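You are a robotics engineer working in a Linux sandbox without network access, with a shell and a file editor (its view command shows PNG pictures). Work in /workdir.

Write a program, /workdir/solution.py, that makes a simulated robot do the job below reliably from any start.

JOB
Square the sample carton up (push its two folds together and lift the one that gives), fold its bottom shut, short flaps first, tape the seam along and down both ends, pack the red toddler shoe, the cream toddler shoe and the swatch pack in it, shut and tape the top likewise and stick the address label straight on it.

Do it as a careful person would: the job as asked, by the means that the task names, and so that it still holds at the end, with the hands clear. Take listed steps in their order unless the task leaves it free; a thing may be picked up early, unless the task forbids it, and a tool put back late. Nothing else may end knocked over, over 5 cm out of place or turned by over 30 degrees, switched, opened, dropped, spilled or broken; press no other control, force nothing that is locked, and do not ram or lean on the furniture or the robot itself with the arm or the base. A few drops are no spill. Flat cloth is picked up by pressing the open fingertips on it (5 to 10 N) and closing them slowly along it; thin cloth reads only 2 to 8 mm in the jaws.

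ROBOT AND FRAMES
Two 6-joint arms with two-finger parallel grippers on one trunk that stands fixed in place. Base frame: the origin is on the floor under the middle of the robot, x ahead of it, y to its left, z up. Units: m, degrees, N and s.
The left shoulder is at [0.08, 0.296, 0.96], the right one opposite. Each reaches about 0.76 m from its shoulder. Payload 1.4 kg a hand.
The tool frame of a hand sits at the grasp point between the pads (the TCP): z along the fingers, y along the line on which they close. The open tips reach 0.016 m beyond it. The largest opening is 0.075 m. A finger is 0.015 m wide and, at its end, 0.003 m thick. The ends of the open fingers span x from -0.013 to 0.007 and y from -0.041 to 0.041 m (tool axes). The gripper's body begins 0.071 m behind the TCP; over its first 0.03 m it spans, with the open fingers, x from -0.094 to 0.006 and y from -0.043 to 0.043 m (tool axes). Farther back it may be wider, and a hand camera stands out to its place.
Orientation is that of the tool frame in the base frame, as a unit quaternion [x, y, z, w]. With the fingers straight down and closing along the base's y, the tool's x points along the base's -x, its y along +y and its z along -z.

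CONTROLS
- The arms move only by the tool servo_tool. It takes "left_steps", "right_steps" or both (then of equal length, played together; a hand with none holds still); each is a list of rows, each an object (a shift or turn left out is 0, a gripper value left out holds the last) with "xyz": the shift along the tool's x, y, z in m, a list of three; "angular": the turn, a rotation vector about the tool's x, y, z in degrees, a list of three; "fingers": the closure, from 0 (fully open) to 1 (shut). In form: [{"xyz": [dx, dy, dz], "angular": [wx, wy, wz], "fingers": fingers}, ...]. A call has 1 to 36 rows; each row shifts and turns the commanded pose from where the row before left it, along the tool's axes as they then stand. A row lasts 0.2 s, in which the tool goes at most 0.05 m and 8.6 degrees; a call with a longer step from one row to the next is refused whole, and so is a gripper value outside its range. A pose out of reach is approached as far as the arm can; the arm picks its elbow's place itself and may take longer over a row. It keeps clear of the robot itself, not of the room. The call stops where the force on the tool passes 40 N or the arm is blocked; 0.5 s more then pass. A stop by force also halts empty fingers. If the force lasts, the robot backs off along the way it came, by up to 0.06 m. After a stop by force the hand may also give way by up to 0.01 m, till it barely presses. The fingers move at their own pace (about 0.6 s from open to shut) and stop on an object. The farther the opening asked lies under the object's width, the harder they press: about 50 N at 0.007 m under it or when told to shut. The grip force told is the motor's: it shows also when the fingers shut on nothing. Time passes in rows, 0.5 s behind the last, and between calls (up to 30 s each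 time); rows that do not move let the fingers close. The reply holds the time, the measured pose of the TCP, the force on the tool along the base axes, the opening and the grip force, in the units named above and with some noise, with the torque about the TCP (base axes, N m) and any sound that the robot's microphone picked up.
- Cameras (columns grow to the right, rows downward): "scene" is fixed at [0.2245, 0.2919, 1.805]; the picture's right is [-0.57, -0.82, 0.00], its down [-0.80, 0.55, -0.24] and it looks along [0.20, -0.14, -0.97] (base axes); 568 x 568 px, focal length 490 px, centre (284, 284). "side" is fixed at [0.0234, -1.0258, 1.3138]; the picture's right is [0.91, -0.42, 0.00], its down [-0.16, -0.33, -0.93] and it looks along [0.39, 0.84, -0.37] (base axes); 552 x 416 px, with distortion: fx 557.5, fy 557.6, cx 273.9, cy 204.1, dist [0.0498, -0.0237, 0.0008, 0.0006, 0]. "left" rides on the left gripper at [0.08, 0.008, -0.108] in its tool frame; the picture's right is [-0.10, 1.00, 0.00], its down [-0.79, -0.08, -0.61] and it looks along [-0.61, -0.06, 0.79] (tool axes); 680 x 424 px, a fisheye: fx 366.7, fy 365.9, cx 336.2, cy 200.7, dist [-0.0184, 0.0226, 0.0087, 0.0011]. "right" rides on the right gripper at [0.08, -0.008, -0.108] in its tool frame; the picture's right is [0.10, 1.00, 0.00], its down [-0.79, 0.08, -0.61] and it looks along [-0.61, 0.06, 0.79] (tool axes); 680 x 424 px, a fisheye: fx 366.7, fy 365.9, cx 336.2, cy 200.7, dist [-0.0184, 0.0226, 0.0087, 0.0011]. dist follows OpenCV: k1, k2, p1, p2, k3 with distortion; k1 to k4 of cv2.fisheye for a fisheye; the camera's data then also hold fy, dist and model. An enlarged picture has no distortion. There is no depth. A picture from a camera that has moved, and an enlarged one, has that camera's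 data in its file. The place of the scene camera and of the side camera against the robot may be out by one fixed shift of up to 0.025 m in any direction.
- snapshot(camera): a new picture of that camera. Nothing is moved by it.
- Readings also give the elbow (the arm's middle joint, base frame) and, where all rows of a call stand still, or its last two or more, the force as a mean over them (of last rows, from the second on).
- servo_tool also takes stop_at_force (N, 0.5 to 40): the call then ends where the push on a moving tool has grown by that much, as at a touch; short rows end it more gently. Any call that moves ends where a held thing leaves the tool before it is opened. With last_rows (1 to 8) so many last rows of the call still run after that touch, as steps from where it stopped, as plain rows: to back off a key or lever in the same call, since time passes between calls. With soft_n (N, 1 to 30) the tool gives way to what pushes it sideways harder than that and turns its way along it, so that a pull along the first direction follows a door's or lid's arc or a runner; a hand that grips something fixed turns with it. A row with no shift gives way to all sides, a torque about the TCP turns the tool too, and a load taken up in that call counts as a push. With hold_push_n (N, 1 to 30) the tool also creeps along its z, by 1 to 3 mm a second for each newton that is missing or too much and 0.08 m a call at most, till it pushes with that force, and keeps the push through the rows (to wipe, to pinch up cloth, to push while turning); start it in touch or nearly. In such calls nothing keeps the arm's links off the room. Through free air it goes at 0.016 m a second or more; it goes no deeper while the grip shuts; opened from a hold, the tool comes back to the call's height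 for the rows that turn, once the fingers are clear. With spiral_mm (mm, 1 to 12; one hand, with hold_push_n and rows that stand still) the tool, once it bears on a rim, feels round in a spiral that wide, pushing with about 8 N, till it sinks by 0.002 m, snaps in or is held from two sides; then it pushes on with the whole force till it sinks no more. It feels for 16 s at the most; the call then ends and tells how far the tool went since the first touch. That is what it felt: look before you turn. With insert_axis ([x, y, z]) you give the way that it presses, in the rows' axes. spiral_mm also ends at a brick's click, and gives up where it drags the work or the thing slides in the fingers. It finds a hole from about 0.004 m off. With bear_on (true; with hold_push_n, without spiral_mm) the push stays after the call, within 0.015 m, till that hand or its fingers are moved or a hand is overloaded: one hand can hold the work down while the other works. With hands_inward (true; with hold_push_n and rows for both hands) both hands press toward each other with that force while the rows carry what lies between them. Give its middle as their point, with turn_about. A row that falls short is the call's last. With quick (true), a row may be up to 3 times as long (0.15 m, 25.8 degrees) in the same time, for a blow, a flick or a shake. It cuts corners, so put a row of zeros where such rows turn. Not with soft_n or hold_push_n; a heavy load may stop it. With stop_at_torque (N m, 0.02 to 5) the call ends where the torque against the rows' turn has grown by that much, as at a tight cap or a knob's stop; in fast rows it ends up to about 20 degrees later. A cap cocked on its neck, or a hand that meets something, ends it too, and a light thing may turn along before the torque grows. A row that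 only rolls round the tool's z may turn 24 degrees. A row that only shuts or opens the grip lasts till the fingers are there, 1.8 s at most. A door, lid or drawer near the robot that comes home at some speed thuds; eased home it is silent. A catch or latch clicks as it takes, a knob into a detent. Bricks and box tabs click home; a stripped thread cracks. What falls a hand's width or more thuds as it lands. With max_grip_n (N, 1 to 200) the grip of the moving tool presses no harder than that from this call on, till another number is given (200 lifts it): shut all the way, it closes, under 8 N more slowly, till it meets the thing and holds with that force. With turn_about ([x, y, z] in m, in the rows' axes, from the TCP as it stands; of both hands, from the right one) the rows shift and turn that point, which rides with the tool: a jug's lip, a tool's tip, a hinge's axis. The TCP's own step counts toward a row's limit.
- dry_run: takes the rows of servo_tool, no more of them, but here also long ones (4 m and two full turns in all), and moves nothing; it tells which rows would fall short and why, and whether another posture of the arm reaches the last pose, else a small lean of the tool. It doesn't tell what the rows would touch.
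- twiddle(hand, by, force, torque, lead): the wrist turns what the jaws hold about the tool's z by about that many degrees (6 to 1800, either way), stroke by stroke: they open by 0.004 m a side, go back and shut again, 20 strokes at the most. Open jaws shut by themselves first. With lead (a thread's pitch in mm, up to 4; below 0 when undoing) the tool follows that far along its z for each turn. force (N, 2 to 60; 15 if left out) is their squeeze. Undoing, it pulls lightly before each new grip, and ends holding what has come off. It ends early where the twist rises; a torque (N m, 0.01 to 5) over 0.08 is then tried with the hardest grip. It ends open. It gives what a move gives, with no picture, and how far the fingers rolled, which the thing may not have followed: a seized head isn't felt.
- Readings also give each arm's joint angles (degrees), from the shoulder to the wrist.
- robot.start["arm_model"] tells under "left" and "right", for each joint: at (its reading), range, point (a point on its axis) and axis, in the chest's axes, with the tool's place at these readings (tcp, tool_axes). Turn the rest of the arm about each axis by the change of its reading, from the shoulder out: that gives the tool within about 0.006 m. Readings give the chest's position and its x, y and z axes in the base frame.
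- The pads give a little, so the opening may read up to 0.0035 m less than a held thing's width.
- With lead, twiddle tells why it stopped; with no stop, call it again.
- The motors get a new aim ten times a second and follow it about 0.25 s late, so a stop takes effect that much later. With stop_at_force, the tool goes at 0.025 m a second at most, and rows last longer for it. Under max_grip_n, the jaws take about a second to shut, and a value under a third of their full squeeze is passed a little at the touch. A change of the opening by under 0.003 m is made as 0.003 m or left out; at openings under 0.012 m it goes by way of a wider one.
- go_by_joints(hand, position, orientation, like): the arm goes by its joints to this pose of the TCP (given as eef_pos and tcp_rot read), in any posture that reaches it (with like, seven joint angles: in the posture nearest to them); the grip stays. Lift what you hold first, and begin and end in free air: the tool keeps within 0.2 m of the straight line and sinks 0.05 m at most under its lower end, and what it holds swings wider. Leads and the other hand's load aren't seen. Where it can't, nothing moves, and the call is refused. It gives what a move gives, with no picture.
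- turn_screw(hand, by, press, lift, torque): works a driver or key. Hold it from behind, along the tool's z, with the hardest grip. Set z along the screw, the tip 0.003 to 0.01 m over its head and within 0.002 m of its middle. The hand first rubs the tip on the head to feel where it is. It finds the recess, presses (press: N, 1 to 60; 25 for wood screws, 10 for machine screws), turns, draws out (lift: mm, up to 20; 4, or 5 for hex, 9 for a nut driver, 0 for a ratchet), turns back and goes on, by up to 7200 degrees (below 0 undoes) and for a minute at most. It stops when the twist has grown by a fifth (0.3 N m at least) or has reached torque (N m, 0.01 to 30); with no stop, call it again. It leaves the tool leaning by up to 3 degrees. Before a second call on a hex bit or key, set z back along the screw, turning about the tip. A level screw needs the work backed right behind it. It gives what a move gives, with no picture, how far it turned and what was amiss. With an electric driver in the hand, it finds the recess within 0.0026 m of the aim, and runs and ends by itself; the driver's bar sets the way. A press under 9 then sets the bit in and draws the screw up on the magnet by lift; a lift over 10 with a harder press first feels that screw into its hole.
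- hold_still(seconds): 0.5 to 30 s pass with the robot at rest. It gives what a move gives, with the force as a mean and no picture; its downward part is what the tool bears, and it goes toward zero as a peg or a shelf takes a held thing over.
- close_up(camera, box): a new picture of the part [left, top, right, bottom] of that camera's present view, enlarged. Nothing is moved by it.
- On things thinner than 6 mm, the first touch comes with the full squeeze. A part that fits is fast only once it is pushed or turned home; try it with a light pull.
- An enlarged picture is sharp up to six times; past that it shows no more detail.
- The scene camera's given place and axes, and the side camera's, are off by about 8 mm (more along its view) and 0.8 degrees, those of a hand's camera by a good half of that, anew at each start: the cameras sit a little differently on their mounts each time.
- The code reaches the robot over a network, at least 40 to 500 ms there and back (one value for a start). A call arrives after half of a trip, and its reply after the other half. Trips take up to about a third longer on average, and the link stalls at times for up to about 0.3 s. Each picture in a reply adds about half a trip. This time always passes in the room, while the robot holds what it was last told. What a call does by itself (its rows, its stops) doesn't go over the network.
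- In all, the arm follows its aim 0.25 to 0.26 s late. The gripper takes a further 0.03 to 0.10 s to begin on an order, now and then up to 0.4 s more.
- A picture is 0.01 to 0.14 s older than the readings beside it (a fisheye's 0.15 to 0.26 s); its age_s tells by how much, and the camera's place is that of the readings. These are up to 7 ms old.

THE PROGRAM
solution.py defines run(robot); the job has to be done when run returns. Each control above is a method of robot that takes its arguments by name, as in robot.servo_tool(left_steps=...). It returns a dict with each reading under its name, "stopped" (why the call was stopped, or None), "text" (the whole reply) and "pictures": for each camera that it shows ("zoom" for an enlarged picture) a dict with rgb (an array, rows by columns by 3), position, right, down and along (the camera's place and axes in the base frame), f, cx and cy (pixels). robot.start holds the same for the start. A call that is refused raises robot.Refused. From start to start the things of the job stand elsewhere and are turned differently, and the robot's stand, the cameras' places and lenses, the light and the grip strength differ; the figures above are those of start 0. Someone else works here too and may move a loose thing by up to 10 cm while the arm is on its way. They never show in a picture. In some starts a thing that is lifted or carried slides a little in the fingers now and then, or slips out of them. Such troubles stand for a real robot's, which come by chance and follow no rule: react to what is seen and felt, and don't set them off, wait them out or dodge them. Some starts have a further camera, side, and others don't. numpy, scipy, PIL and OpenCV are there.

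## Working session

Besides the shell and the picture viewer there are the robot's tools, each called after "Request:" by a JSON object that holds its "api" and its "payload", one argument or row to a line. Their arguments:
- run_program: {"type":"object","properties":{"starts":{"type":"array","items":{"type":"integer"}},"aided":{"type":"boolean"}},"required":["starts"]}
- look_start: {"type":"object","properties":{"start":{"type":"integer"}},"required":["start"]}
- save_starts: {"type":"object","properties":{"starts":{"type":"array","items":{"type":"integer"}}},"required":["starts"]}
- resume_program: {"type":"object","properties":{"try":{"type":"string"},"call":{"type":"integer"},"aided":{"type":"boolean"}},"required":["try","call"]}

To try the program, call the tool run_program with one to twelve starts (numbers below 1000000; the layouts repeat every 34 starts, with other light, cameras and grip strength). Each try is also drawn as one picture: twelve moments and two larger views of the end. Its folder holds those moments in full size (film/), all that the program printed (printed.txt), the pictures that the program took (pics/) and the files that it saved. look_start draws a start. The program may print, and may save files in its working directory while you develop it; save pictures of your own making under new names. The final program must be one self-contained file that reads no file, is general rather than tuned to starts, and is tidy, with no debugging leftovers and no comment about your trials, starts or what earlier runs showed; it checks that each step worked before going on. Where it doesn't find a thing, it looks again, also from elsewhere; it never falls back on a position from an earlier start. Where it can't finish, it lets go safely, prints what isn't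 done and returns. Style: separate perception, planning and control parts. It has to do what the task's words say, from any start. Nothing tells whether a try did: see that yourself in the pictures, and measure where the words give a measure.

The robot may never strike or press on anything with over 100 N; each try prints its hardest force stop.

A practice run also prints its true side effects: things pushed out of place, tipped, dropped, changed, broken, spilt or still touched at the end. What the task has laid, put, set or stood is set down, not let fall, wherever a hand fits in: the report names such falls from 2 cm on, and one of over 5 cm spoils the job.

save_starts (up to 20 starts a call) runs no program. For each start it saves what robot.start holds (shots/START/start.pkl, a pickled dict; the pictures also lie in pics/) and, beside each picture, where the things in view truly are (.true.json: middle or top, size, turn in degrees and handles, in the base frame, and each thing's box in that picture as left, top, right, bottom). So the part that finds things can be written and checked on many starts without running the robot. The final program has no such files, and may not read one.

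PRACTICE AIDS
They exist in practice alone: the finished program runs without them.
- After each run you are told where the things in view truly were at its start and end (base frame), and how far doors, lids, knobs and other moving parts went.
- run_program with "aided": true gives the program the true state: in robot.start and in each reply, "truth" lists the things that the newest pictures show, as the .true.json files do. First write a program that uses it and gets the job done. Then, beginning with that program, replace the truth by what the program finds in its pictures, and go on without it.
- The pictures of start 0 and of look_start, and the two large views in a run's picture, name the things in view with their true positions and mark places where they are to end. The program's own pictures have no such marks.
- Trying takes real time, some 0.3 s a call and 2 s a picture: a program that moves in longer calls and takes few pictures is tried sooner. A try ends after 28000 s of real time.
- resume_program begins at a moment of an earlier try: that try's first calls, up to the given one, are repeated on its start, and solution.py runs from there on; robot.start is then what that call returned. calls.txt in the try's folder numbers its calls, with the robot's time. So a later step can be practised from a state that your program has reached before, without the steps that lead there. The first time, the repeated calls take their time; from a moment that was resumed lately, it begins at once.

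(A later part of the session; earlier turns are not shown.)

```bash
cd /workdir && sed -n 1,262p src/b_perception.py
```

```text
# ======================================================================================================
# PERCEPTION
# ======================================================================================================

BOX_EDGES = [(a, a + bit) for a in range(8) for bit in (1, 2, 4) if not a & bit]


class View:
    """A picture with its camera."""

    def __init__(self, picture):
        self.rgb = np.asarray(picture['rgb'], np.uint8)
        self.origin = np.array(picture['position'], float)
        self.axes = np.column_stack([picture['right'], picture['down'], picture['along']])
        self.focus = np.array([picture['f'], picture.get('fy', picture['f'])], float)
        self.middle = np.array([picture['cx'], picture['cy']], float) - 0.5
        self.fisheye = picture['dist'] if picture.get('model') == 'fisheye' else None

    def placed(self, origin, axes):
        view = copy.copy(self)
        view.origin, view.axes = origin, axes
        return view

    def project(self, points):
        local = (np.asarray(points) - self.origin) @ self.axes
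        if self.fisheye is None:
            return self.middle + self.focus * local[..., :2] / local[..., 2:]
        radius = np.linalg.norm(local[..., :2], axis=-1, keepdims=True) + 1e-9
        angle = np.arctan2(radius, local[..., 2:]).clip(0, 1.4)
        angle = angle * np.polyval([*self.fisheye[::-1], 1], angle ** 2)
        return self.middle + self.focus * local[..., :2] * angle / radius

    def on_level(self, pixels, z):
        """Where the rays through pixels of an undistorted picture meet the level z."""
        flat = (np.asarray(pixels, float) - self.middle) / self.focus
        rays = np.concatenate([flat, np.ones_like(flat[..., :1])], -1) @ self.axes.T
        return self.origin + rays * (z - self.origin[2]) / rays[..., 2:]

    def pixel_size(self, point):
        return np.linalg.norm(point - self.origin, axis=-1) / self.focus[0]

    def shows(self, pixels):
        return ((pixels > 3) & (pixels < np.array(self.rgb.shape[1::-1]) - 4)).all(-1)

    def silhouette(self, boxes):
        image = np.zeros(self.rgb.shape[:2], np.uint8)
        for box in boxes:
            points = self.project(box.corners() if self.fisheye is None else edge_points([box]))
            cv2.fillConvexPoly(image, cv2.convexHull(np.round(points * 16).astype(np.int32)), 1, shift=4)
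        return image > 0


def edge_points(boxes, count=10):
    """Points along the boxes' edges, leaving out the very short ones."""
    ends = np.array([box.corners() for box in boxes])[:, BOX_EDGES].reshape(-1, 2, 3)
    ends = ends[np.linalg.norm(ends[:, 0] - ends[:, 1], axis=1) > 0.012]
    share = ((np.arange(count) + 0.5) / count)[:, None]
    return (ends[:, :1] * (1 - share) + ends[:, 1:] * share).reshape(-1, 3)


def disc(radius):
    return cv2.getStructuringElement(cv2.MORPH_ELLIPSE, (2 * max(1, round(radius)) + 1,) * 2)


def morph(mask, operation, radius):
    return cv2.morphologyEx(mask.astype(np.uint8), operation, disc(radius)) > 0


def blobs(mask):
    """The connected parts of a mask with their holes filled, largest first."""
    contours = cv2.findContours(mask.astype(np.uint8), cv2.RETR_EXTERNAL, cv2.CHAIN_APPROX_NONE)[0]
    for contour in sorted(contours, key=cv2.contourArea, reverse=True):
        yield cv2.drawContours(np.zeros(mask.shape, np.uint8), [contour], 0, 1, -1) > 0


def filled(mask):
    contours = cv2.findContours(mask.astype(np.uint8), cv2.RETR_EXTERNAL, cv2.CHAIN_APPROX_NONE)[0]
    return cv2.drawContours(np.zeros(mask.shape, np.uint8), contours, -1, 1, -1) > 0


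def hull(mask):
    corners = cv2.convexHull(np.argwhere(mask)[:, ::-1].astype(np.int32))
    return cv2.fillConvexPoly(np.zeros(mask.shape, np.uint8), corners, 1) > 0


def signed_distance(mask):
    inside, outside = (cv2.distanceTransform(part.astype(np.uint8), cv2.DIST_L2, 5) for part in (mask, ~mask))
    return np.where(mask, 0.5 - inside, outside - 0.5).clip(-1000, 1000).astype(float)


def sample(image, pixels):
    return map_coordinates(image, np.moveaxis(pixels[..., ::-1], -1, 0), order=1, mode='nearest')


def outline_of(view, boxes):
    """Which of the boxes' edge points lie on their outline in the view."""
    pixels = view.project(edge_points(boxes))
    silhouette = filled(morph(view.silhouette(boxes), cv2.MORPH_CLOSE, 0.005 / view.pixel_size(boxes[0].centre)))
    return view.shows(pixels) & (sample(signed_distance(silhouette), pixels) > -1.3)


def table_white(view):
    """The table's colour in a view."""
    spots = np.stack(np.meshgrid(np.arange(0.3, 0.68, 0.01), np.arange(-0.5, 0.55, 0.01), [TABLE]), -1).reshape(-1, 3)
    pixels = view.project(spots)
    columns, rows = pixels[view.shows(pixels)].astype(int).T
    colours = view.rgb[rows, columns].astype(float)
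    if len(colours) < 50:
        raise Trouble('the table is not in view')
    blue = colours[:, 2]
    low, high = np.percentile(blue[blue >= 0.68 * np.percentile(blue, 98)], (45, 80))
    return np.median(colours[(blue >= low) & (blue <= high)], axis=0)


class Look:
    """A view with its colours against the table's (how red, yellow and bright) and the part that the arms hide."""

    def __init__(self, view, white, balls=()):
        self.view = view
        level = (cv2.GaussianBlur(view.rgb.astype(np.float32), (0, 0), 0.7) + 2) / (white + 2)
        self.red = np.log(level[..., 0] / level[..., 1])
        self.yellow = np.log(level[..., 1] / level[..., 2])
        self.bright = level[..., 1]
        warm = self.red + self.yellow
        self.brown = (warm > 0.27) & (self.red > 0.3 * self.yellow) & (self.red < 1.5 * self.yellow) & (self.bright > 0.045)
        self.card = self.brown & (warm < 0.85) & (self.bright > 0.2)
        self.reddish = (self.red > 0.35) & (self.yellow < 0.35 * self.red)
        self.blue = (self.yellow < -0.2) & (self.red < 0.05)
        self.dark = (self.bright < 0.45) & (np.abs(self.red) + np.abs(self.yellow) < 0.3) | (self.bright < 0.1)
        hidden = np.zeros(self.red.shape, np.uint8)
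        for ball in balls:
            centre = np.clip(view.project(ball[:3]), -1e5, 1e5).astype(int)
            cv2.circle(hidden, tuple(centre.tolist()), int((ball[3] + 0.012) / view.pixel_size(ball[:3])), 1, -1)
        self.hidden = hidden > 0

    def patches(self, mask, z, least=0.0):
        """Each connected part of a mask, with the rectangle that it covers on the level z: (part, place, length, width)."""
        for part in blobs(mask):
            contour = max(cv2.findContours(part.astype(np.uint8), cv2.RETR_EXTERNAL, cv2.CHAIN_APPROX_NONE)[0], key=len)
            points = self.view.on_level(contour[:, 0], z)[:, :2].astype(np.float32)
            if cv2.contourArea(points) < least:
                return
            centre, size, angle = cv2.minAreaRect(points * 1000)
            place = Placed(np.array([centre[0] / 1000, centre[1] / 1000, z]), angle + 90 * (size[1] > size[0]))
            yield part, place, max(size) / 1000, min(size) / 1000

    def clean(self, mask, specks=0.0, gaps=0.0):
        """A mask without specks and gaps up to these radii."""
        size = (self.view.origin[2] - TABLE - 0.05) / self.view.focus[0]
        if specks:
            mask = morph(mask, cv2.MORPH_OPEN, specks / size)
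        return morph(mask, cv2.MORPH_CLOSE, gaps / size) if gaps else mask

    def at(self, image, points):
        return sample(image.astype(float), self.view.project(np.array(points)))

    def fit(self, mask, model, count, reach=0.012):
        """Fits the outline of model(x), a list of boxes, to a mask; gives x and the share of the outline that agrees."""
        distance, x = signed_distance(mask), np.zeros(count + 1)
        size = self.view.pixel_size(model(x)[0].centre)
        for scale in (reach, reach / 3, 0.0015):
            outline = outline_of(self.view, model(x))
            seen = outline & (self.at(self.hidden, edge_points(model(x))) < 0.5)
            if seen.sum() <= 0.45 * outline.sum():
                return x, 0.0

            def misfit(x):
                """The last of x is how many mm the mask spills over the outline."""
                return (self.at(distance, edge_points(model(x))[seen]) * size + x[-1] / 1000) / scale

            x = least_squares(lambda x: np.r_[misfit(x), 0.02 * x, x[-1] * 0.001 / scale], x, loss='cauchy', max_nfev=15, ftol=1e-3).x
        agrees = np.abs(misfit(x)) < 2.2
        slopes = np.array([misfit(x + step) - misfit(x - step) for step in np.eye(count + 1)[:2] * 2])[:, agrees] * 1.5 / 4
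        return x, float(agrees.mean()) * (np.linalg.eigvalsh(slopes @ slopes.T)[0] > 3 and abs(x[-1]) < 7)


def nudged(thing, x):
    """A thing shifted by x[0] and x[1] mm and turned by x[2] degrees."""
    return thing.moved(x[0] / 1000, x[1] / 1000, x[2])


def in_reach(place):
    return 0.15 < place.centre[0] < 0.78 and abs(place.centre[1]) < 0.68


def find_flat_carton(look):
    mask = look.clean(look.card, 0.002, 0.005)
    for _, place, length, width in look.patches(look.clean(mask, 0.02), TABLE + 0.01, 0.05):
        if abs(length - 2 * FlatCarton.HALF) < 0.04 and abs(width - HEIGHT - 2 * FLAP) < 0.04:
            def slot_brightness(flat):
                return min(look.at(look.bright, [flat.spot(along, across, TABLE + 0.012) for across in (-0.11, -0.08, 0.08, 0.11)]).mean()
                           for along in WIDTH - flat.HALF + np.arange(-0.02, 0.02, 0.001))

            flat = min((FlatCarton(place.centre, wrap(place.heading + half) - 90) for half in (90, 270)), key=slot_brightness)
            x, agreement = look.fit(mask, lambda x: nudged(flat, x).boxes(), 3)
            if agreement > 0.6:
                return nudged(flat, x)
    return None


def find_carton(look, *states, least=0.62, most_hidden=0.25):
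    """The flat or squared carton, in that one of the states which fits best; their places need only be rough."""
    colour = look.card if isinstance(states[0], FlatCarton) else look.brown
    walled_in = look.clean(filled(look.clean(colour, gaps=0.005)), 0.02)
    mask = look.clean(look.clean(colour | walled_in, gaps=0.001), 0.002, 0.005)
    mask = np.any([part for part, *_ in look.patches(mask, TABLE, 0.003)] or [mask], axis=0)
    bulk = next(blobs(look.clean(next(blobs(mask), mask), 0.03)), None)
    if bulk is None:
        return None

    def middle(image):
        return look.view.on_level(np.argwhere(image).mean(0)[::-1], TABLE + 0.1) if image.any() else ZERO

    def limp(state):
        return isinstance(state, Carton) and state.lower == OPEN and state.upper != SHUT

    def fit(start):
        def varied(x):
            return replace(nudged(start, x), shear=start.shear + x[3]) if limp(start) else nudged(start, x)

        x, agreement = look.fit(mask, lambda x: varied(x).boxes(), 3 + limp(start))
        covered = look.view.silhouette(varied(x).boxes())
        likely = (agreement > least and look.hidden[filled(covered)].mean() < most_hidden
                  and (mask | look.dark | look.reddish)[covered & ~look.hidden].mean() > 0.88 and top_agrees(look, varied(x)))
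        return agreement * likely, varied(x)

    def centred(state):
        return state.moved(*(middle(bulk) - middle(filled(look.view.silhouette(state.boxes()))))[:2])

    fits = [fit(state) for state in states]
    starts = [centred(state) for state in states]
    starts += [centred(replace(state, shear=shear)) for state in states if limp(state) for shear in (0, -25) if abs(shear - state.shear) > 12]
    for turned in (0, 15, -15, 35, -35, 60, -60, 90):
        if max(agreement for agreement, _ in fits) > (0.85 if abs(turned) < 30 else 0):
            break
        fits += [fit(start.moved(0, 0, turned)) for start in starts if abs(turned) < 40 or not (limp(start) and start.lying)]
    agreement, carton = max(fits, key=lambda found: found[0])
    globals()['AGR'] = agreement
    return carton if agreement else None


def top_agrees(look, carton):
    """With one end shut, a lying carton has nearly the outline of a standing one; its top is plain, theirs taped or hollow."""
    if isinstance(carton, FlatCarton) or {carton.upper, carton.lower} != {OPEN, SHUT}:
        return True
    z = TABLE + (WIDTH + 2 * BOARD if carton.lying else HEIGHT + FLAP)
    spots = [carton.spot(along, across, z) for along in np.linspace(-0.11, 0.11, 23) for across in np.linspace(-0.075, 0.04, 6)]
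    darker, brighter = np.percentile(look.at(look.bright, spots)[look.at(look.hidden, spots) < 0.5], (15, 85))
    shaded, has_tape = darker < 0.45 * brighter, np.mean(taped(look, carton, z)) > 0.4
    if carton.lying:
        return not shaded and not has_tape
    return has_tape or carton.upper == OPEN


def taped(look, carton, z):
    """For each twelfth of the carton's middle line, from left to right: whether its colour differs from the card's beside it."""
    def colour(along, offsets):
        points = [carton.spot(along + step, offset, z) for step in (-0.003, 0, 0.003) for offset in offsets]
        return np.median([look.at(look.red, points), look.at(look.yellow, points)], axis=1)

    return [np.linalg.norm(colour(along, (-0.014, -0.008, 0.008, 0.014)) - colour(along, (-0.04, -0.034, 0.034, 0.04))) > 0.05
```

```bash
cd /workdir && cat src/d_control.py; sed -n 1,270p src/e_job.py
```

```text
# ======================================================================================================
# CONTROL
# ======================================================================================================

JOINT_FRICTION = np.array([0.33, 0.9, 0.85, 0.85, 0.8, 0.85])
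JOINT_STIFFNESS = np.radians([80, 80, 80, 10, 10, 10.0])
ROWS_PER_CALL, ROW_SHIFT, ROW_TURN = 36, 0.049, 8.5
SLIGHT_LACK = 0.022


class Blocked(Trouble):
    """A move ended before its last row."""


class Arms:
    """Drives the soft arms: each command leads its aim by what joint friction, pushes and loads take away."""

    def __init__(self, robot):
        self.robot = robot
        self.reading = robot.start
        self.heard = ''
        self.error = {hand: (np.zeros(6), ZERO) for hand in SIDE}
        self.command, self.doubt, self.sense, self.aim = {}, {}, {}, {}
        for hand in SIDE:
            self.aim[hand] = Aim(ZERO, EYE, self.opening(hand))
            self._restart(hand)

    def read_pose(self, hand):
        return np.array(self.reading[hand + '_eef_pos']), Rotation.from_quat(self.reading[hand + '_tcp_rot']).as_matrix()

    def pose(self, hand):
        """Pose of the tool, with the measured error of the readings taken out."""
        offsets, shift = self.error[hand]
        tcp, axes, _, _ = forward(hand, self.joints(hand) + offsets)
        return tcp + shift, axes

    def point(self, hand):
        """Where the aimed point of the tool has got to."""
        tcp, axes = self.pose(hand)
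        return tcp + axes @ self.aim[hand].at

    def lag(self, hand):
        return self.aim[hand].point - self.point(hand)

    def joints(self, hand):
        return np.delete(self.reading[hand + '_joint angles'], 2)

    def true_joints(self, hand):
        """The joint angles with which a flawless arm would have the tool's pose."""
        return inverse(hand, *self.pose(hand))[0]

    def correct(self, error):
        """Takes up each arm's measured joint offsets and shift."""
        self.error = error
        for hand in SIDE:
            tcp, axes = self.pose(hand)
            self.aim[hand] = Aim(tcp, axes, self.aim[hand].opening, at=ZERO)

    def opening(self, hand):
        return self.reading[hand + '_grip_width']

    def wait(self, seconds):
        self.reading = self.robot.hold_still(seconds=seconds)

    def grip(self, hand, opening, force=200):
        self.aim[hand] = replace(self.aim[hand], opening=opening)
        self.reading = self.robot.servo_tool(**{hand + '_steps': [{'fingers': 1 - opening / FULL_OPENING}]}, max_grip_n=force)
        self.doubt[hand] += 9 * ('out of reach' in self.reading['text'])

    def settle(self, *hands):
        """Takes out what free hands still lack of their aims."""
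        for _ in range(2):
            late = [hand for hand in hands if np.linalg.norm(self.lag(hand)) > 0.0025]
            for hand in late:
                self.doubt[hand] += 3
            if late:
                self.move({hand: [self.aim[hand]] for hand in late})

    def where(self, hand):
        """The aim at which the hand would rest where it is."""
        return replace(self.aim[hand], point=self.point(hand), axes=self.pose(hand)[1], push=ZERO)

    def work(self, paths, step=0.012, swing=5):
        """Moves hands that are in touch with something."""
        self.move(paths, step, swing, free=False)

    def move(self, paths, step=0.03, swing=7, free=True):
        """Takes the hands through their lists of aims in step with each other."""
        self.heard = ''
        for _ in range(4):
            paths = self._play(self._sample(paths, step, swing), free)
            if not paths:
                return
        raise Blocked('the fingers keep catching')

    def _play(self, fine, free):
        """Gives the aims that remain if the robot stops because open fingers have lost touch with the work."""
        leads = {hand: self._lead(hand, aims, free) for hand, aims in fine.items()}
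        poses = {hand: list(zip(*forward(hand, lead[0])[:2], [aim.opening for aim in fine[hand]])) for hand, lead in leads.items()}
        goals = [dict(zip(poses, together)) for together in zip(*poses.values())]
        done = 0
        while done <= len(goals):
            rows = list(itertools.islice(self._rows(goals + goals[-1:], done), ROWS_PER_CALL))
            played, lost = self._send([row for _, row in rows])
            done = (math.floor if played == ROWS_PER_CALL else math.ceil)(rows[played - 1][0])
            if lost and not fine.get(lost, [self.aim[lost]])[-1].opening:
                raise Blocked('what the fingers held has left them')
            if lost:
                return {hand: aims[min(done, len(aims)) - 1:] for hand, aims in fine.items()}
        for hand, (commands, expected, sense) in leads.items():
            self.aim[hand], self.sense[hand] = fine[hand][-1], sense
            self.doubt[hand] += 0.25
            if free and np.allclose(self.command[hand][0], poses[hand][-1][0]):
                self._reckon(hand, *forward(hand, commands[-1] + self.joints(hand) - expected)[:2])
        return None

    def _reckon(self, hand, tcp, axes):
        """Draws the command, which is known only as a sum of rows, toward the one that the readings point to."""
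        old_tcp, old_axes = self.command[hand]
        off = max(np.linalg.norm(tcp - old_tcp) / 0.02, angle_between(old_axes, axes) / 6)
        doubt = self.doubt[hand] + 3 * (off > 0.5)
        trust = doubt / (doubt + 1) / max(off, 1)
        self.command[hand], self.doubt[hand] = (old_tcp + (tcp - old_tcp) * trust, slerp(old_axes, axes, trust)), doubt * (1 - trust)

    def _rows(self, goals, first):
        """Poses no more than a row apart, each with the number of goals that are reached by then."""
        last = dict(self.command)
        for index in range(first, len(goals)):
            legs = {hand: (*last[hand][:2], *pose) for hand, pose in goals[index].items()}
            count = math.ceil(max(max(np.linalg.norm(p1 - p0) / ROW_SHIFT, angle_between(r0, r1) / ROW_TURN, 1)
                                  for p0, r0, p1, r1, _ in legs.values()))
            for share in np.arange(1, count + 1) / count:
                yield index + share, {hand: (p0 + (p1 - p0) * share, slerp(r0, r1, share), opening)
                                      for hand, (p0, r0, p1, r1, opening) in legs.items()}
            last = goals[index]

    def _send(self, rows):
        """One call. Tells how many rows were played, for a row that falls short is the last, and which hand lost its hold."""
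        before, steps = [self.command] + rows, {hand + '_steps': [] for hand in rows[0]}
        for last, row in zip(before, rows):
            for hand, (tcp, axes, opening) in row.items():
                back = last[hand][1].T
                steps[hand + '_steps'].append({'xyz': (back @ (tcp - last[hand][0])).tolist(), 'angular': rotvec(back @ axes).tolist(),
                                               'fingers': float(np.clip(1 - opening / FULL_OPENING, 0, 1))})
        self.reading = self.robot.servo_tool(**steps)
        text, reason = self.reading['text'], self.reading['stopped']
        self.heard += ' '.join(line for line in text.splitlines() if 'heard' in line)
        if reason:
            for hand in SIDE:
                self._restart(hand)
            lost = re.search(r'row (\d+) \((left|right) hand\): the held thing left', reason)
            if not lost:
                raise Blocked(reason)
            return int(lost[1]), lost[2]
        short = re.findall(r'(left|right) hand out of reach.*?row (\d+).*?short by ([\d.]+) m', text)
        played = min([int(row) for _, row, _ in short] + [len(rows)])
        self.command = {**self.command, **{hand: pose[:2] for hand, pose in rows[played - 1].items()}}
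        for hand, _, lack in short:
            (p0, r0), (p1, r1) = before[played - 1][hand][:2], self.command[hand]
            back = min((float(lack) + 1e-4) / (np.linalg.norm(p1 - p0) + 1e-4), 1)
            self.command[hand], self.doubt[hand] = (p1 + (p0 - p1) * back, slerp(r1, r0, back)), 9.0
        if any(float(lack) > SLIGHT_LACK for _, _, lack in short):
            self.aim = {hand: self.where(hand) for hand in SIDE}
            raise Blocked('the aim is out of reach')
        return played, None

    def _restart(self, hand):
        """Takes up the place where the hand stands as its command."""
        self.command[hand], self.doubt[hand], self.sense[hand] = self.read_pose(hand), 9.0, np.zeros(6)
        self.aim[hand] = self.where(hand)

    def _sample(self, paths, step, swing):
        fine = {hand: [self.aim[hand]] for hand in paths}
        for index in range(max(len(path) for path in paths.values())):
            legs = {hand: (fine[hand][-1], path[min(index, len(path) - 1)]) for hand, path in paths.items()}
            count = max(max(np.linalg.norm(goal.tcp - start.tcp) / step, angle_between(start.axes, goal.axes) / swing,
                            np.linalg.norm(goal.push - start.push) / 4, abs(goal.weight - start.weight) / 0.5, 1)
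                        for start, goal in legs.values())
            count = math.ceil(count - 1e-3)
            for hand, (start, goal) in legs.items():
                fine[hand] += [start.toward(goal, (row + 1) / count) for row in range(count)]
        return fine

    def _lead(self, hand, aims, free):
        """Joint commands for the aims, where the joints should then end, and which way each last turned."""
        offsets, shift = self.error[hand]
        wanted = inverse(hand, np.array([aim.tcp - shift for aim in aims]), np.array([aim.axes for aim in aims]))[0] - offsets
        wanted = wanted.clip(JOINT_LOW + 1, JOINT_HIGH - 1)
        expected, sense, commands = self.joints(hand) if free else wanted[0], self.sense[hand], []
        for index, aim in enumerate(aims):
            change = wanted[max(index, 1)] - expected
            moving = np.abs(change) > (0.12 if free else 0.03)
            sense = np.where(moving, np.sign(change), sense)
            if index:
                expected = np.where(moving, wanted[index], expected)
            lift = UP * aim.weight
            wrench = np.r_[aim.push + lift, np.cross(aim.axes @ aim.at, aim.push) + np.cross(aim.axes @ aim.weight_at, lift)]
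            give = jacobian(hand, wanted[index]).T @ wrench / JOINT_STIFFNESS if wrench.any() else 0
            commands.append(np.clip(expected + JOINT_FRICTION * sense + give, JOINT_LOW + 0.3, JOINT_HIGH - 0.3))
        return np.array(commands), expected, sense

# ======================================================================================================
# JOB
# ======================================================================================================

FINDERS = {'gun': find_gun, 'label': find_label_on_feeder, 'red shoe': find_red_shoe, 'cream shoe': find_cream_shoe,
           'swatch pack': find_swatch}
SIGHTS = ((25, 30, 0), (0, 12, 0), (-5, 5, 45), (25, 10, 90), (5, 30, 90))
TRIES = 4
FLAP_BEGUN, FLAP_DOWN = 28, 40
GUN_DROOP = 5


def retried(step):
    """A step that is begun anew after a mishap."""
    def tries(job, *arguments):
        for job.mishaps in range(TRIES - 1):
            try:
                return step(job, *arguments)
            except Trouble as trouble:
                print(f'Trying again: {trouble}.')
                job.let_go()
                if job.carton:
                    job.see_carton(job.carton, *job.hoped)
        job.mishaps = TRIES - 1
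        return step(job, *arguments)

    return tries


def feasible(stroke, limit=2):
    if stroke.strain > limit:
        raise Trouble('the arms have no room for it')
    return stroke


class Missed(Trouble):
    """The fingers have shut on something of the wrong width."""


@dataclass
class Held:
    """A thing in a hand, with the phases that take it from its place and balls round it."""
    name: str
    hand: str
    phases: dict
    balls: np.ndarray


class Job:
    def __init__(self, robot):
        self.arms, self.eyes = Arms(robot), Eyes(robot)
        self.bench = Bench((0, 1), {})
        self.carton = self.station = self.held = self.gun_home = None
        self.hoped, self.mishaps = [], 0
        self.flaps_free = self.strip_laid = False
        self.label_bite = 0.011

    def steps(self):
        return [('find the things', self.survey),
                ('square the carton up', self.square),
                ('stand it bottom up', self.stand_up),
                ('fold the short bottom flaps', partial(self.fold_short_flaps, 152)),
                ('fold the long bottom flaps', self.fold_long_flaps),
                ('tape the bottom', self.tape),
                ('lay the carton down', partial(self.tip, True)),
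                ('stand it on its bottom', partial(self.tip, False)),
                ('pack the swatch pack', partial(self.pack, 'swatch pack', (0.081, 0))),
                ('turn the free end to the right', self.turn_round),
                ('pack the red shoe', partial(self.pack, 'red shoe', (0.041, 0.034))),
                ('pack the cream shoe', partial(self.pack, 'cream shoe', (0.041, -0.031))),
                ('fold the short top flaps', partial(self.fold_short_flaps, 110)),
                ('fold the long top flaps', self.fold_long_flaps),
                ('tape the top', self.tape),
                ('stick the label on', self.label)]

    # --- Getting about ---

    def load(self, hand):
        return self.held.balls if self.held and self.held.hand == hand else NO_BALLS

    def balls(self, *hands):
        arms = self.arms
        return np.vstack([arm_balls(hand, arms.true_joints(hand), arms.opening(hand), self.load(hand)) for hand in hands or SIDE])

    def travel(self, goals):
        """Takes hands to their goals round all that stands in the way: together if they can, else one by one."""
        arms = self.arms
        carried = [self.held.name] if self.held and self.held.name != 'label' else []
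        boxes = self.bench.boxes(*carried) + (self.carton.boxes() if self.carton else [UNSEEN_THINGS])

        def route(hand, other):
            goal = goals[hand]
            return find_route(hand, arms.true_joints(hand), inverse(hand, goal.tcp, goal.axes)[0].clip(JOINT_LOW, JOINT_HIGH),
                              max(goal.opening, arms.opening(hand)), self.load(hand), boxes, other)

        def swept(hand, way):
            return arm_balls(hand, way, FULL_OPENING, self.load(hand))

        def aims(hand, way):
            """The fingers stay as they are until they are well away."""
            early = replace(goals[hand], opening=arms.aim[hand].opening)
            return [aim_of(hand, joints, early if index < len(way) / 2 else goals[hand]) for index, joints in enumerate(way)] + [goals[hand]]

        def follow(ways):
            every = 3 if max(np.abs(np.diff(way, axis=0)).max() for way in ways.values()) < 2.5 else 1
            arms.move({hand: aims(hand, way[every:-1:every]) for hand, way in ways.items()}, step=0.025 if self.held else 0.04, swing=8)

        if len(goals) == 2:
            ways = {hand: route(hand, NO_BALLS)[0] for hand in goals}
            first, second = (swept(*item) for item in ways.items())
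            gaps = gap_between(first, second)
            out_of_step = np.r_[gap_between(first[3:], second[:-3]), gap_between(first[:-3], second[3:])]
            if min(*gaps, *out_of_step) > min(0.03, gaps[0] - 0.003, gaps[-1] - 0.003):
                return follow(ways)
        for hand in sorted(goals, key=lambda hand: -SIDE[hand] * (goals[hand].tcp - arms.pose(hand)[0])[1]):
            follow({hand: route(hand, self.balls(of_hand(hand, 'right', 'left')))[0]})

    def stand_aside(self, *hands, swing=55):
        self.travel({hand: aside(hand, swing) for hand in hands or SIDE})

    def come(self, paths):
        self.travel({hand: path[0] for hand, path in paths.items()})
        if any(path[1:] for path in paths.values()):
            self.arms.move({hand: path[1:] or path for hand, path in paths.items()}, step=0.018)
        self.arms.settle(*paths)
        if any(np.linalg.norm(self.arms.lag(hand)) > 0.025 for hand in paths):
            raise Blocked('a hand does not get to its place')

    def ready(self, plan):
        """The stroke of a plan; the carton is first shifted if the arms have too little room for it where it stands."""
        stroke = plan(self.carton, self.bench)
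        for _ in range(2):
            better = stroke if stroke.sound else best_place(plan, self.carton, self.bench)
            if better.strain > stroke.strain - 0.15:
                break
            self.shift(better.place)
            stroke = plan(self.carton, self.bench)
        return feasible(stroke)

    def draw_back(self):
        """Both hands stop pushing and leave the work the way their fingers came."""
        def way_out(hand):
            aim, empty = self.arms.where(hand), not self.held or self.held.hand != hand
            if empty:
                aim = replace(aim, weight=0.0, opening=min(self.arms.opening(hand) + 0.008, FULL_OPENING))
            if isinstance(self.carton, Carton) and self.carton.upper == OPEN and self.carton.hollow().distance(aim.tcp) < -0.015:
                return [aim, aim.shifted(UP * (self.carton.rim + FLAP + 0.05 - aim.tcp[2]))]
            way = [aim.shifted(UP * up - aim.axes[:, 2] * back * empty) for up, back in ((0.004, 0.05), (0.04, 0.06))]
            return [aim] + [clear for clear in way if inverse(hand, clear.tcp, clear.axes)[1] > 0]

        with suppress(Blocked):
            self.arms.work({hand: way_out(hand) for hand in SIDE})

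    def let_go(self):
        """Frees the hands after a mishap; what they still hold goes back to its place."""
        for _ in range(3):
            if self.held and not self.holds(self.held.name, self.held.hand):
                self.held = None
            self.draw_back()
            with suppress(Blocked):
                if self.held:
                    self.put_back()
                return self.stand_aside()
        raise Trouble('the hands do not get free')

    # --- Looking ---

    def look(self, centre, radius):
        return self.eyes.zoom(centre, radius, self.balls())

    def hand_view(self, hand):
        return self.eyes.hand_view(hand, self.arms.pose(hand), self.arms.read_pose(hand))

    def see_carton(self, *states):
        """Finds the carton in one of these states, the first being the one expected."""
        self.carton = states[0]
        for swing, radius, least in ((None, 0.25, 0.86), (45, 0.28, 0.8), (85, 0.42, 0.62)):
            if swing:
                self.stand_aside(swing=swing)
            look = self.look(at_height(self.carton.centre, TABLE + 0.08), radius + 0.04 * isinstance(self.carton, FlatCarton))
            found = find_carton(look, *states, least=least)
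            if found:
                fallen = isinstance(found, Carton) and found.lying and found.shear < -82
                self.carton, self.hoped = found.flattened() if fallen else found, []
                return
        raise Trouble('the carton is not as it should be')

    def long_flap_angles(self):
        for swing in (None, 60, 95):
            if swing:
                self.stand_aside(swing=swing)
            look = self.look(self.carton.middle, 0.25)
            angles = [flap_angle(look, self.carton, way * self.carton.across) for way in (-1, 1)]
            if None not in angles:
                return angles
        raise Trouble('the flaps are not to be seen')

    def search(self, known):
        """Looks for a thing: where it was, then all over the table with the arms out of the way, then from the hands."""
        if known:
            yield self.look(known.centre, 0.2)
        for swing in (95, 60):
            self.stand_aside(swing=swing)
            if known:
                yield self.look(known.centre, 0.25)
            yield from (self.look(np.array([0.48, y, TABLE]), 0.3) for y in (0.4, 0, -0.4))
        spots = [np.array([x, y, TABLE]) for y in (0.42, 0.17, -0.4) for x in (0.33, 0.46, 0.6)]
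        for spot in [known.centre] + spots if known else spots:
            stroke = plan_peek(spot, self.bench, self.carton.boxes())
            if stroke.strain < 1:
                (hand,) = stroke.phases['come']
                self.come(stroke.phases['come'])
                yield self.eyes.from_above(self.hand_view(hand))

    def see_thing(self, name, looks=()):
        for look in itertools.chain(looks, self.search(self.bench.things.get(name))):
            found = FINDERS[name](look)
            if found:
                self.bench.things[name] = found
                return found
        raise Trouble(f'the {name} is nowhere to be seen')

    @retried
    def calibrate(self):
        arms, eyes = self.arms, self.eyes
        for swing in (70, 100):
            self.stand_aside(swing=swing)
            flat = find_flat_carton(eyes.overview(self.balls())) or find_flat_carton(self.look(np.array([0.45, -0.1, TABLE]), 0.4))
            if flat:
                break
        else:
            raise Trouble('the carton is nowhere to be seen')
        hand_looks = {hand: [] for hand in SIDE}
        for angles in SIGHTS:
            stroke = plan_sight(flat, self.bench, *angles)
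            with suppress(Blocked):
                if stroke.strain < 1.5:
                    self.come(stroke.phases['come'])
                    for hand in SIDE:
                        hand_looks[hand].append((eyes.as_read(hand), arms.joints(hand)))
        if len(hand_looks['left']) < 3:
            raise Trouble('the hands do not get a sight of the carton')
        self.stand_aside(swing=95)
        scene_look = self.look(flat.centre, 0.29)
        still = find_carton(scene_look, flat)
        if not still or np.linalg.norm(still.centre - flat.centre) > 0.012:
            raise Trouble('the carton has moved')
        calibration = Calibration(still, scene_look, hand_looks)
        if calibration.solve() < 0.55:
            raise Trouble('the cameras disagree about the carton')
        arms.correct(calibration.arm_error)
        eyes.scene_error, eyes.mount_error = calibration.scene_error, calibration.mount_error
        self.carton = calibration.flat

    def survey(self):
        self.calibrate()
        self.bench.edge = find_table_edge(self.eyes.overview(self.balls()))
        looks = [self.look(np.array([0.46, y, TABLE]), 0.28) for y in (0.32, -0.38)]
        for name in FINDERS:
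            self.see_thing(name, looks)

    # --- Taking things ---

    def holds(self, name, hand):
        least, most = self.bench.things[name].GRIPPED
        return least < self.arms.opening(hand) < most

    def grasp(self, name, phases, squeeze=None):
        arms, (hand,) = self.arms, phases['grasp']
```

```bash
cd /workdir && sed -n 270,690p src/e_job.py
```

```text
        arms, (hand,) = self.arms, phases['grasp']
        self.come(phases['reach'])
        arms.move(phases['grasp'], step=0.01)
        if np.linalg.norm(arms.lag(hand)) > 0.014:
            raise Trouble(f'the fingers do not get round the {name}')
        arms.settle(hand)
        arms.grip(hand, 0, squeeze or self.bench.things[name].SQUEEZE)
        arms.wait(0.5)
        if not self.holds(name, hand):
            self.release(phases)
            raise Missed(f'the fingers missed the {name}')

    def lift(self, held, paths, step=0.012):
        self.held = held
        self.arms.work(paths, step)
        if not self.holds(held.name, held.hand):
            raise Trouble(f'the {held.name} slipped out')

    def release(self, phases):
        """Opens the fingers and takes the hand back the way that it came for a thing."""
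        (hand,) = phases['grasp']
        way = (phases['reach'][hand] + phases['grasp'][hand])[::-1]
        self.arms.grip(hand, way[0].opening)
        self.held = None
        self.arms.move({hand: way}, step=0.02)

    def put_back(self):
        hand, phases = self.held.hand, self.held.phases
        self.come({hand: phases['lift'][hand][::-1]})
        self.arms.work({hand: [replace(phases['grasp'][hand][-1], opening=0)]}, 0.006)
        self.release(phases)

    # --- Moving the carton ---

    def handle(self, stroke):
        """Plays a stroke that needs no feeling, and looks at what came of it."""
        come, *work, go = stroke.phases.values()
        self.come(come)
        self.hoped = [stroke.result]
        for paths in work:
            self.arms.work(paths)
        self.arms.move(go, step=0.02)
        self.see_carton(stroke.result, self.carton)

    def drag(self, stroke):
        """Slides the flat carton; the hands lead by as much as its friction holds them back."""
        arms, lead = self.arms, {hand: ZERO for hand in SIDE}
        self.come(stroke.phases['come'])
        arms.work(stroke.phases['press'], 0.006)
        for aims in zip(*stroke.phases['pull'].values()):
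            arms.work({hand: [aim.shifted(lead[hand])] for hand, aim in zip(SIDE, aims)})
            lead = {hand: at_height(lead[hand] + 0.7 * (aim.point - arms.point(hand)), 0).clip(-0.045, 0.045) for hand, aim in zip(SIDE, aims)}
        arms.work({hand: [arms.where(hand), arms.where(hand).shifted(UP * 0.08)] for hand in SIDE})
        self.carton = stroke.result
        self.stand_aside()
        self.see_carton(self.carton)

    @retried
    def shift(self, goal):
        """Brings the carton as close to the goal as the hands can."""
        def distance(carton):
            return math.hypot((goal.heading - carton.heading) / 7, np.linalg.norm((goal.centre - carton.centre)[:2]) / 0.016)

        flat = isinstance(goal, FlatCarton)
        for _ in range(7):
            if distance(self.carton) < 1:
                return
            stroke = (plan_drag if flat else plan_shift)(self.carton, self.bench, goal)
            if distance(stroke.result) > distance(self.carton) - 0.5:
                return
            (self.drag if flat else self.handle)(stroke)

    def turn_round(self):
        goal = self.carton.moved(0, 0, 180)
        self.shift(goal)
        if abs(self.carton.heading - goal.heading) > 60:
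            raise Trouble('the carton does not turn round')
        self.carton = self.carton.moved(0, 0, -180)

    @retried
    def stand_up(self):
        arms = self.arms
        beside_gun = np.array([0.4, self.bench.things['gun'].centre[1] - 0.25, TABLE])
        self.station = plan_tape(Carton(beside_gun, -85, SHUT), self.bench, movable=True).place
        if isinstance(self.carton, FlatCarton) or self.carton.lying:
            self.square()
            stroke = feasible(plan_stand(self.carton, self.bench, self.station), 3)
            phases, (hand,) = stroke.phases, stroke.phases['come']
            self.stand_aside(of_hand(hand, 'right', 'left'))
            self.hoped = [stroke.result, replace(self.carton, shear=-40)]
            self.come(phases['come'])
            if arms.lag(hand)[2] < -0.008:
                raise Trouble('a finger rests on the flap')
            arms.move(phases['grasp'], step=0.01)
            arms.settle(hand)
            arms.work(phases['hook'], 0.008)
            arms.grip(hand, 0, 25)
            if arms.opening(hand) < 0.0015:
                arms.move({hand: (phases['come'][hand] + phases['grasp'][hand])[::-1]})
                raise Trouble('the fingers missed the flap')
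            arms.work(phases['swing'])
            arms.grip(hand, 0.03)
            arms.work(phases['set'], 0.006)
            arms.move(phases['go'], step=0.015)
            self.see_carton(*self.hoped, self.carton)
        if isinstance(self.carton, FlatCarton) or self.carton.lying:
            raise Trouble('the carton did not stand up')

    @retried
    def tip(self, lying):
        if self.carton.lying != lying:
            self.handle(self.ready(partial(plan_tip, goal=self.station)))
        if self.carton.lying != lying:
            raise Trouble('the carton did not turn over')

    # --- Folding ---

    @retried
    def square(self):
        arms = self.arms
        flat = isinstance(self.carton, FlatCarton)
        if not flat and abs(self.carton.shear) < 15:
            return
        stroke = self.ready(plan_square) if flat else feasible(plan_square(self.carton.flattened(), self.bench), 3)
        phases, along = stroke.phases, self.carton.along
        felt = {hand: ZERO for hand in SIDE}
        self.hoped = [stroke.result] + [replace(stroke.result, shear=shear) for shear in (-45, -65)]

        def work(paths, step=0.012):
            arms.work({hand: [aim.shifted(felt[hand]) for aim in path] for hand, path in paths.items()}, step)

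        def closing():
            """How much the hands still lack of their way toward each other."""
            return (arms.lag('left') - arms.lag('right')) @ along

        if flat:
            self.come(phases['come'])
            work(phases['touch'], 0.005)
            if any(arms.lag(hand)[2] < -0.015 for hand in SIDE):
                raise Trouble('a fingertip does not get down beside its fold')
            work(phases['close'], 0.005)
            felt = {hand: -along * (arms.lag(hand) @ along) - UP * arms.lag(hand)[2].clip(-0.005, 0.005) for hand in SIDE}
            if abs((felt['left'] - felt['right']) @ along) > 0.022:
                raise Trouble('the fingertips missed the folds')
            work(phases['lift'], 0.005)
            lifted = closing()
            if lifted < -0.04:
                raise Trouble('the fingertips lost the folds')
            work(phases['press'])
            work(phases['raise'])
            if not -0.04 < closing() < lifted + 0.009:
                work({hand: [replace(path[-1], push=path[-1].push * share) for share in (1, 0)] for hand, path in phases['close'].items()})
                raise Trouble('the fold did not give')
            work(phases['open'])
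            work(phases['regrip'])
        else:
            self.come({hand: [path[-1].shifted(UP * up) for up in (0.1, 0.003)] for hand, path in phases['regrip'].items()})
        for name in ('erect', 'bear', 'yield', 'overbend'):
            work(phases[name], 0.02 if name == 'yield' else 0.012)
        arms.wait(14)
        work(phases['ease'])
        arms.move(phases['go'])
        self.see_carton(*self.hoped, self.carton)
        if isinstance(self.carton, FlatCarton) or abs(self.carton.shear) > 15:
            raise Trouble('the carton is not square')

    def push_flaps(self, name, paths):
        (self.come if name.startswith('come') else self.arms.work)(paths)
        if any(np.linalg.norm(self.arms.lag(hand)) > (0.015 if name == 'hold' else 0.028) for hand in paths):
            raise Trouble('a flap does not go down')

    def fold(self, stroke):
        """Folds flaps and keeps them down for a while, so that they spring back less."""
        arms = self.arms
        *work, (_, ease), (_, go) = stroke.phases.items()
        for phase in work:
            self.push_flaps(*phase)
        self.hoped = [stroke.result]
        arms.wait(14)
        arms.work(ease)
        arms.move(go, step=0.02)
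        self.see_carton(stroke.result)

    @retried
    def fold_short_flaps(self, bend):
        """Both at once; after a mishap, one at a time."""
        backings = SIDE if self.mishaps else [None]
        if self.carton.upper == self.carton.lower == OPEN:
            self.handle(plan_bend(self.carton, self.bench))
        for backing in backings:
            self.fold(self.ready(partial(plan_short_flaps, bend=bend, backing=backing)))

    def straddle(self):
        """Folds one long flap after the other. The first draws the carton along, so it is looked at again in between."""
        stroke = self.ready(plan_straddle)
        phases = stroke.phases
        for name in ('come', 'hold', 'work', 'leave'):
            self.push_flaps(name, phases.pop(name))
        drawn = replace(self.carton.moved(*-0.014 * self.carton.across[:2]), upper=(90, 0, 57))
        self.stand_aside('right', swing=30)
        self.carton = find_carton(self.look(drawn.middle, 0.25), drawn, least=0.8, most_hidden=0.45) or drawn
        for name in set(phases) - {'yield'}:
            phases[name] = {hand: [aim.carried(stroke.place, self.carton) for aim in path] for hand, path in phases[name].items()}
        self.fold(Stroke(phases, result=replace(self.carton, upper=SPRUNG)))

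    @retried
    def fold_long_flaps(self):
        """Till both stay so far down that a hand from above will shut them."""
        short, *long = self.carton.upper
        if self.mishaps or any(long):
            long = self.long_flap_angles()
            self.see_carton(replace(self.carton, upper=(short, *long)))
        if min(long) > FLAP_DOWN:
            return
        if max(long) > FLAP_BEGUN:
            self.fold(self.ready(plan_second_flap))
        elif short < 85 or self.mishaps:
            self.straddle()
        else:
            self.fold(self.ready(plan_long_flaps))
        if min(self.long_flap_angles()) <= FLAP_DOWN:
            raise Trouble('a long flap stands up again')

    # --- Taping ---

    def tape(self):
        """Two strips that overlap in the middle of the seam, each running down one end."""
        self.flaps_free = True
        self.tape_left_half()
        self.turn_round()
        self.tape_left_half()

    @retried
    def gun_at_hand(self):
        """Finds the gun; one that has fallen awkwardly is first laid right."""
        arms = self.arms
        self.stand_aside('left')
        gun = self.see_thing('gun')
        home = self.gun_home or Gun(gun.centre, gun.heading)
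        if isinstance(gun, OverturnedGun) or abs(wrap(gun.heading - home.heading)) > 60:
            stroke = feasible(plan_right_gun(gun, self.bench, self.carton.boxes(), home))
            self.gun_home, phases = home, stroke.phases
            self.grasp('gun', phases, 18)
            self.lift(Held('gun', 'left', phases, stroke.load), phases['lift'])
            self.come(phases['over'])
            arms.work(phases['lay'], 0.008)
            arms.grip('left', phases['go']['left'][0].opening)
            self.held, self.bench.things['gun'] = None, stroke.result
            arms.move(phases['go'], step=0.02)
            self.stand_aside('left')
            gun = self.see_thing('gun')
        if isinstance(gun, OverturnedGun):
            raise Trouble('the gun lies on its wrong side')
        return gun

    @retried
    def tape_left_half(self):
        if self.mishaps and self.flaps_free and any(self.long_flap_angles()):
            self.fold_long_flaps()
        arms, gun = self.arms, self.gun_at_hand()
        stroke = self.ready(plan_tape)
        phases, (tilt, make_phases) = stroke.phases, stroke.result
        self.come(phases['come'])
        arms.work(phases['hold'], 0.006)
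        if arms.lag('right')[2] < -0.014:
            raise Trouble('the flaps do not shut')
        self.hoped, self.carton = [self.carton], replace(self.carton, upper=SHUT, shear=0.0)
        self.grasp('gun', phases)
        self.bench.things['gun'] = self.gun_home = self.gun_home or gun
        self.lift(Held('gun', 'left', gun_phases(self.gun_home, tilt), stroke.load), phases['lift'])
        droop = higher = 0
        for _ in range(0 if self.strip_laid else 3):
            rips = self.lay_strip(make_phases(tilt + droop), higher)
            if rips is None:
                higher -= 0.009
            elif rips < 2:
                droop = GUN_DROOP - droop
            elif rips == 2:
                higher += 0.006
            else:
                self.strip_laid = True
                break
        self.put_back()
        self.gun_home = None
        arms.work(phases['release'], 0.008)
        self.see_carton(self.carton, *self.hoped)
        laid, self.strip_laid = self.strip_laid, False
        if not all(taped(self.look(self.carton.middle, 0.2), self.carton, self.carton.top)[:6]):
            raise Trouble('the tape does not cover the seam')
        self.carton = replace(self.carton, upper=SHUT, shear=0.0)
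        if not laid:
            raise Trouble('the tape does not run down the end')

    def lay_strip(self, phases, higher):
        """Runs the roller along the seam and down the end.

        Tells how often tape was heard to unroll on the way down, or None if the roller met the end too high and ran back over it.
        """
        arms, across = self.arms, self.carton.across
        astray = rise = 0.0

        def roll(paths, most_lag=0.035):
            nonlocal astray
            arms.work({**paths, 'left': [aim.shifted(across * astray + UP * rise) for aim in paths['left']]}, 0.006, 3)
            astray = np.clip(astray + 0.6 * (self.carton.centre - arms.point('left')) @ across, -0.012, 0.012)
            if np.linalg.norm(arms.lag('left')) > most_lag:
                raise Trouble('the roller has left the carton')
            return arms.heard

        self.come(phases['over'])
        self.flaps_free &= sum(roll(phases[name]).count('rip') for name in ('press', 'seam', 'end')) < 2
        rise = higher - arms.lag('left')[2].clip(-0.012, 0.012)
        heard = roll(phases['round']) + roll(phases['lean'], math.inf)
        overrun = np.linalg.norm(arms.lag('left')) > 0.03
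        if overrun:
            arms.work({'left': [arms.where('left')]})
            roll(phases['round'])
        else:
            heard += ''.join(roll({'left': [aim]}) for aim in phases['leg']['left'])
        arms.work(phases['ease'])
        arms.work(phases['cut'], 0.015)
        arms.move(phases['go'], step=0.02)
        return None if overrun else heard[heard.find('rip'):].split('snap')[0].count('rip')

    # --- Packing and labelling ---

    @retried
    def pack(self, name, spot):
        arms = self.arms
        self.stand_aside(swing=95)
        if self.carton.hollow().distance(self.see_thing(name).centre) < 0:
            del self.bench.things[name]
            return
        stroke = self.ready(partial(plan_pack, name=name, spot=spot))
        phases = stroke.phases
        self.stand_aside('right', swing=95)

        def near_end():
            (tcp, axes), hold = arms.pose('left'), stroke.result
            length, _, height = self.bench.things[name].SIZE
            return self.hand_view('left'), tcp + axes @ (hold.middle + hold.axes @ (0.022 - length / 2, 0, -height / 2))

        self.grasp(name, phases)
        self.lift(Held(name, 'left', phases, stroke.load), phases['lift'])
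        lifted = near_end() if 'shoe' in name else None
        self.come(phases['over'])
        if lifted and is_background([lifted, near_end()]):
            raise Trouble(f'the {name} is held too near its end')
        for aim in phases['lower']['left']:
            arms.move({'left': [aim]}, step=0.012)
            if arms.lag('left')[2] < -0.015 and arms.point('left')[2] > TABLE + 0.065:
                raise Trouble(f'the {name} does not go in')
        arms.work(phases['set'], 0.004)
        if not self.holds(name, 'left'):
            raise Trouble(f'the {name} slipped out')
        arms.grip('left', phases['go']['left'][0].opening)
        self.held = None
        del self.bench.things[name]
        arms.work(phases['go'], 0.015)
        self.see_carton(self.carton)

    @retried
    def stick_label(self):
        arms = self.arms
        self.stand_aside(swing=95)
        self.see_thing('label')
        stroke = self.ready(partial(plan_label, bite=self.label_bite))
        phases = stroke.phases
        self.stand_aside('left')
        try:
            self.grasp('label', phases)
        except Missed:
            self.label_bite -= 0.006
            raise
        self.lift(Held('label', 'right', phases, np.array([[0, 0, 0.06, 0.05]])), phases['lift'], 0.006)
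        self.come(phases['over'])
        hanging, laid = stroke.result
        seen = find_label_over_carton(self.look(hanging.centre, 0.17), hanging)
        if not seen and find_label_on_feeder(self.look(self.bench.things['label'].centre, 0.22)):
            self.held, self.label_bite = None, self.label_bite + 0.005
            raise Trouble('the fingers missed the label')
        if seen:
            for name in ('lay', 'touch', 'go'):
                phases[name] = {'right': [aim.carried(seen, hanging) for aim in phases[name]['right']]}
        self.held.balls = NO_BALLS
        arms.move(phases['lay'], step=0.008)
        arms.settle('right')
        arms.work(phases['touch'])
        self.come(phases['near'])
        arms.work(phases['pin'], 0.006)
        arms.grip('right', 0.011)
        self.held = None
        arms.work(phases['go'], 0.006)
        arms.work(phases['dab'])
        self.stand_aside()
        return laid

    def label(self):
        laid = self.stick_label()
        self.see_carton(self.carton)
        seen = find_label_over_carton(self.look(laid.centre, 0.17), laid)
        if not seen or abs(wrap(seen.heading - self.carton.heading, 180)) > 8:
            raise Trouble('the label does not sit straight on the carton')


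def run(robot):
    job = Job(robot)
    steps = job.steps()
    for done, (_, step) in enumerate(steps):
        try:
            step()
        except (Trouble, robot.Refused) as trouble:
            with suppress(Trouble, robot.Refused):
                job.let_go()
            print(f'Stopped: {trouble}. Not done: {", ".join(name for name, _ in steps[done:])}.')
            return
    print('The carton is packed, taped and labelled.')
```

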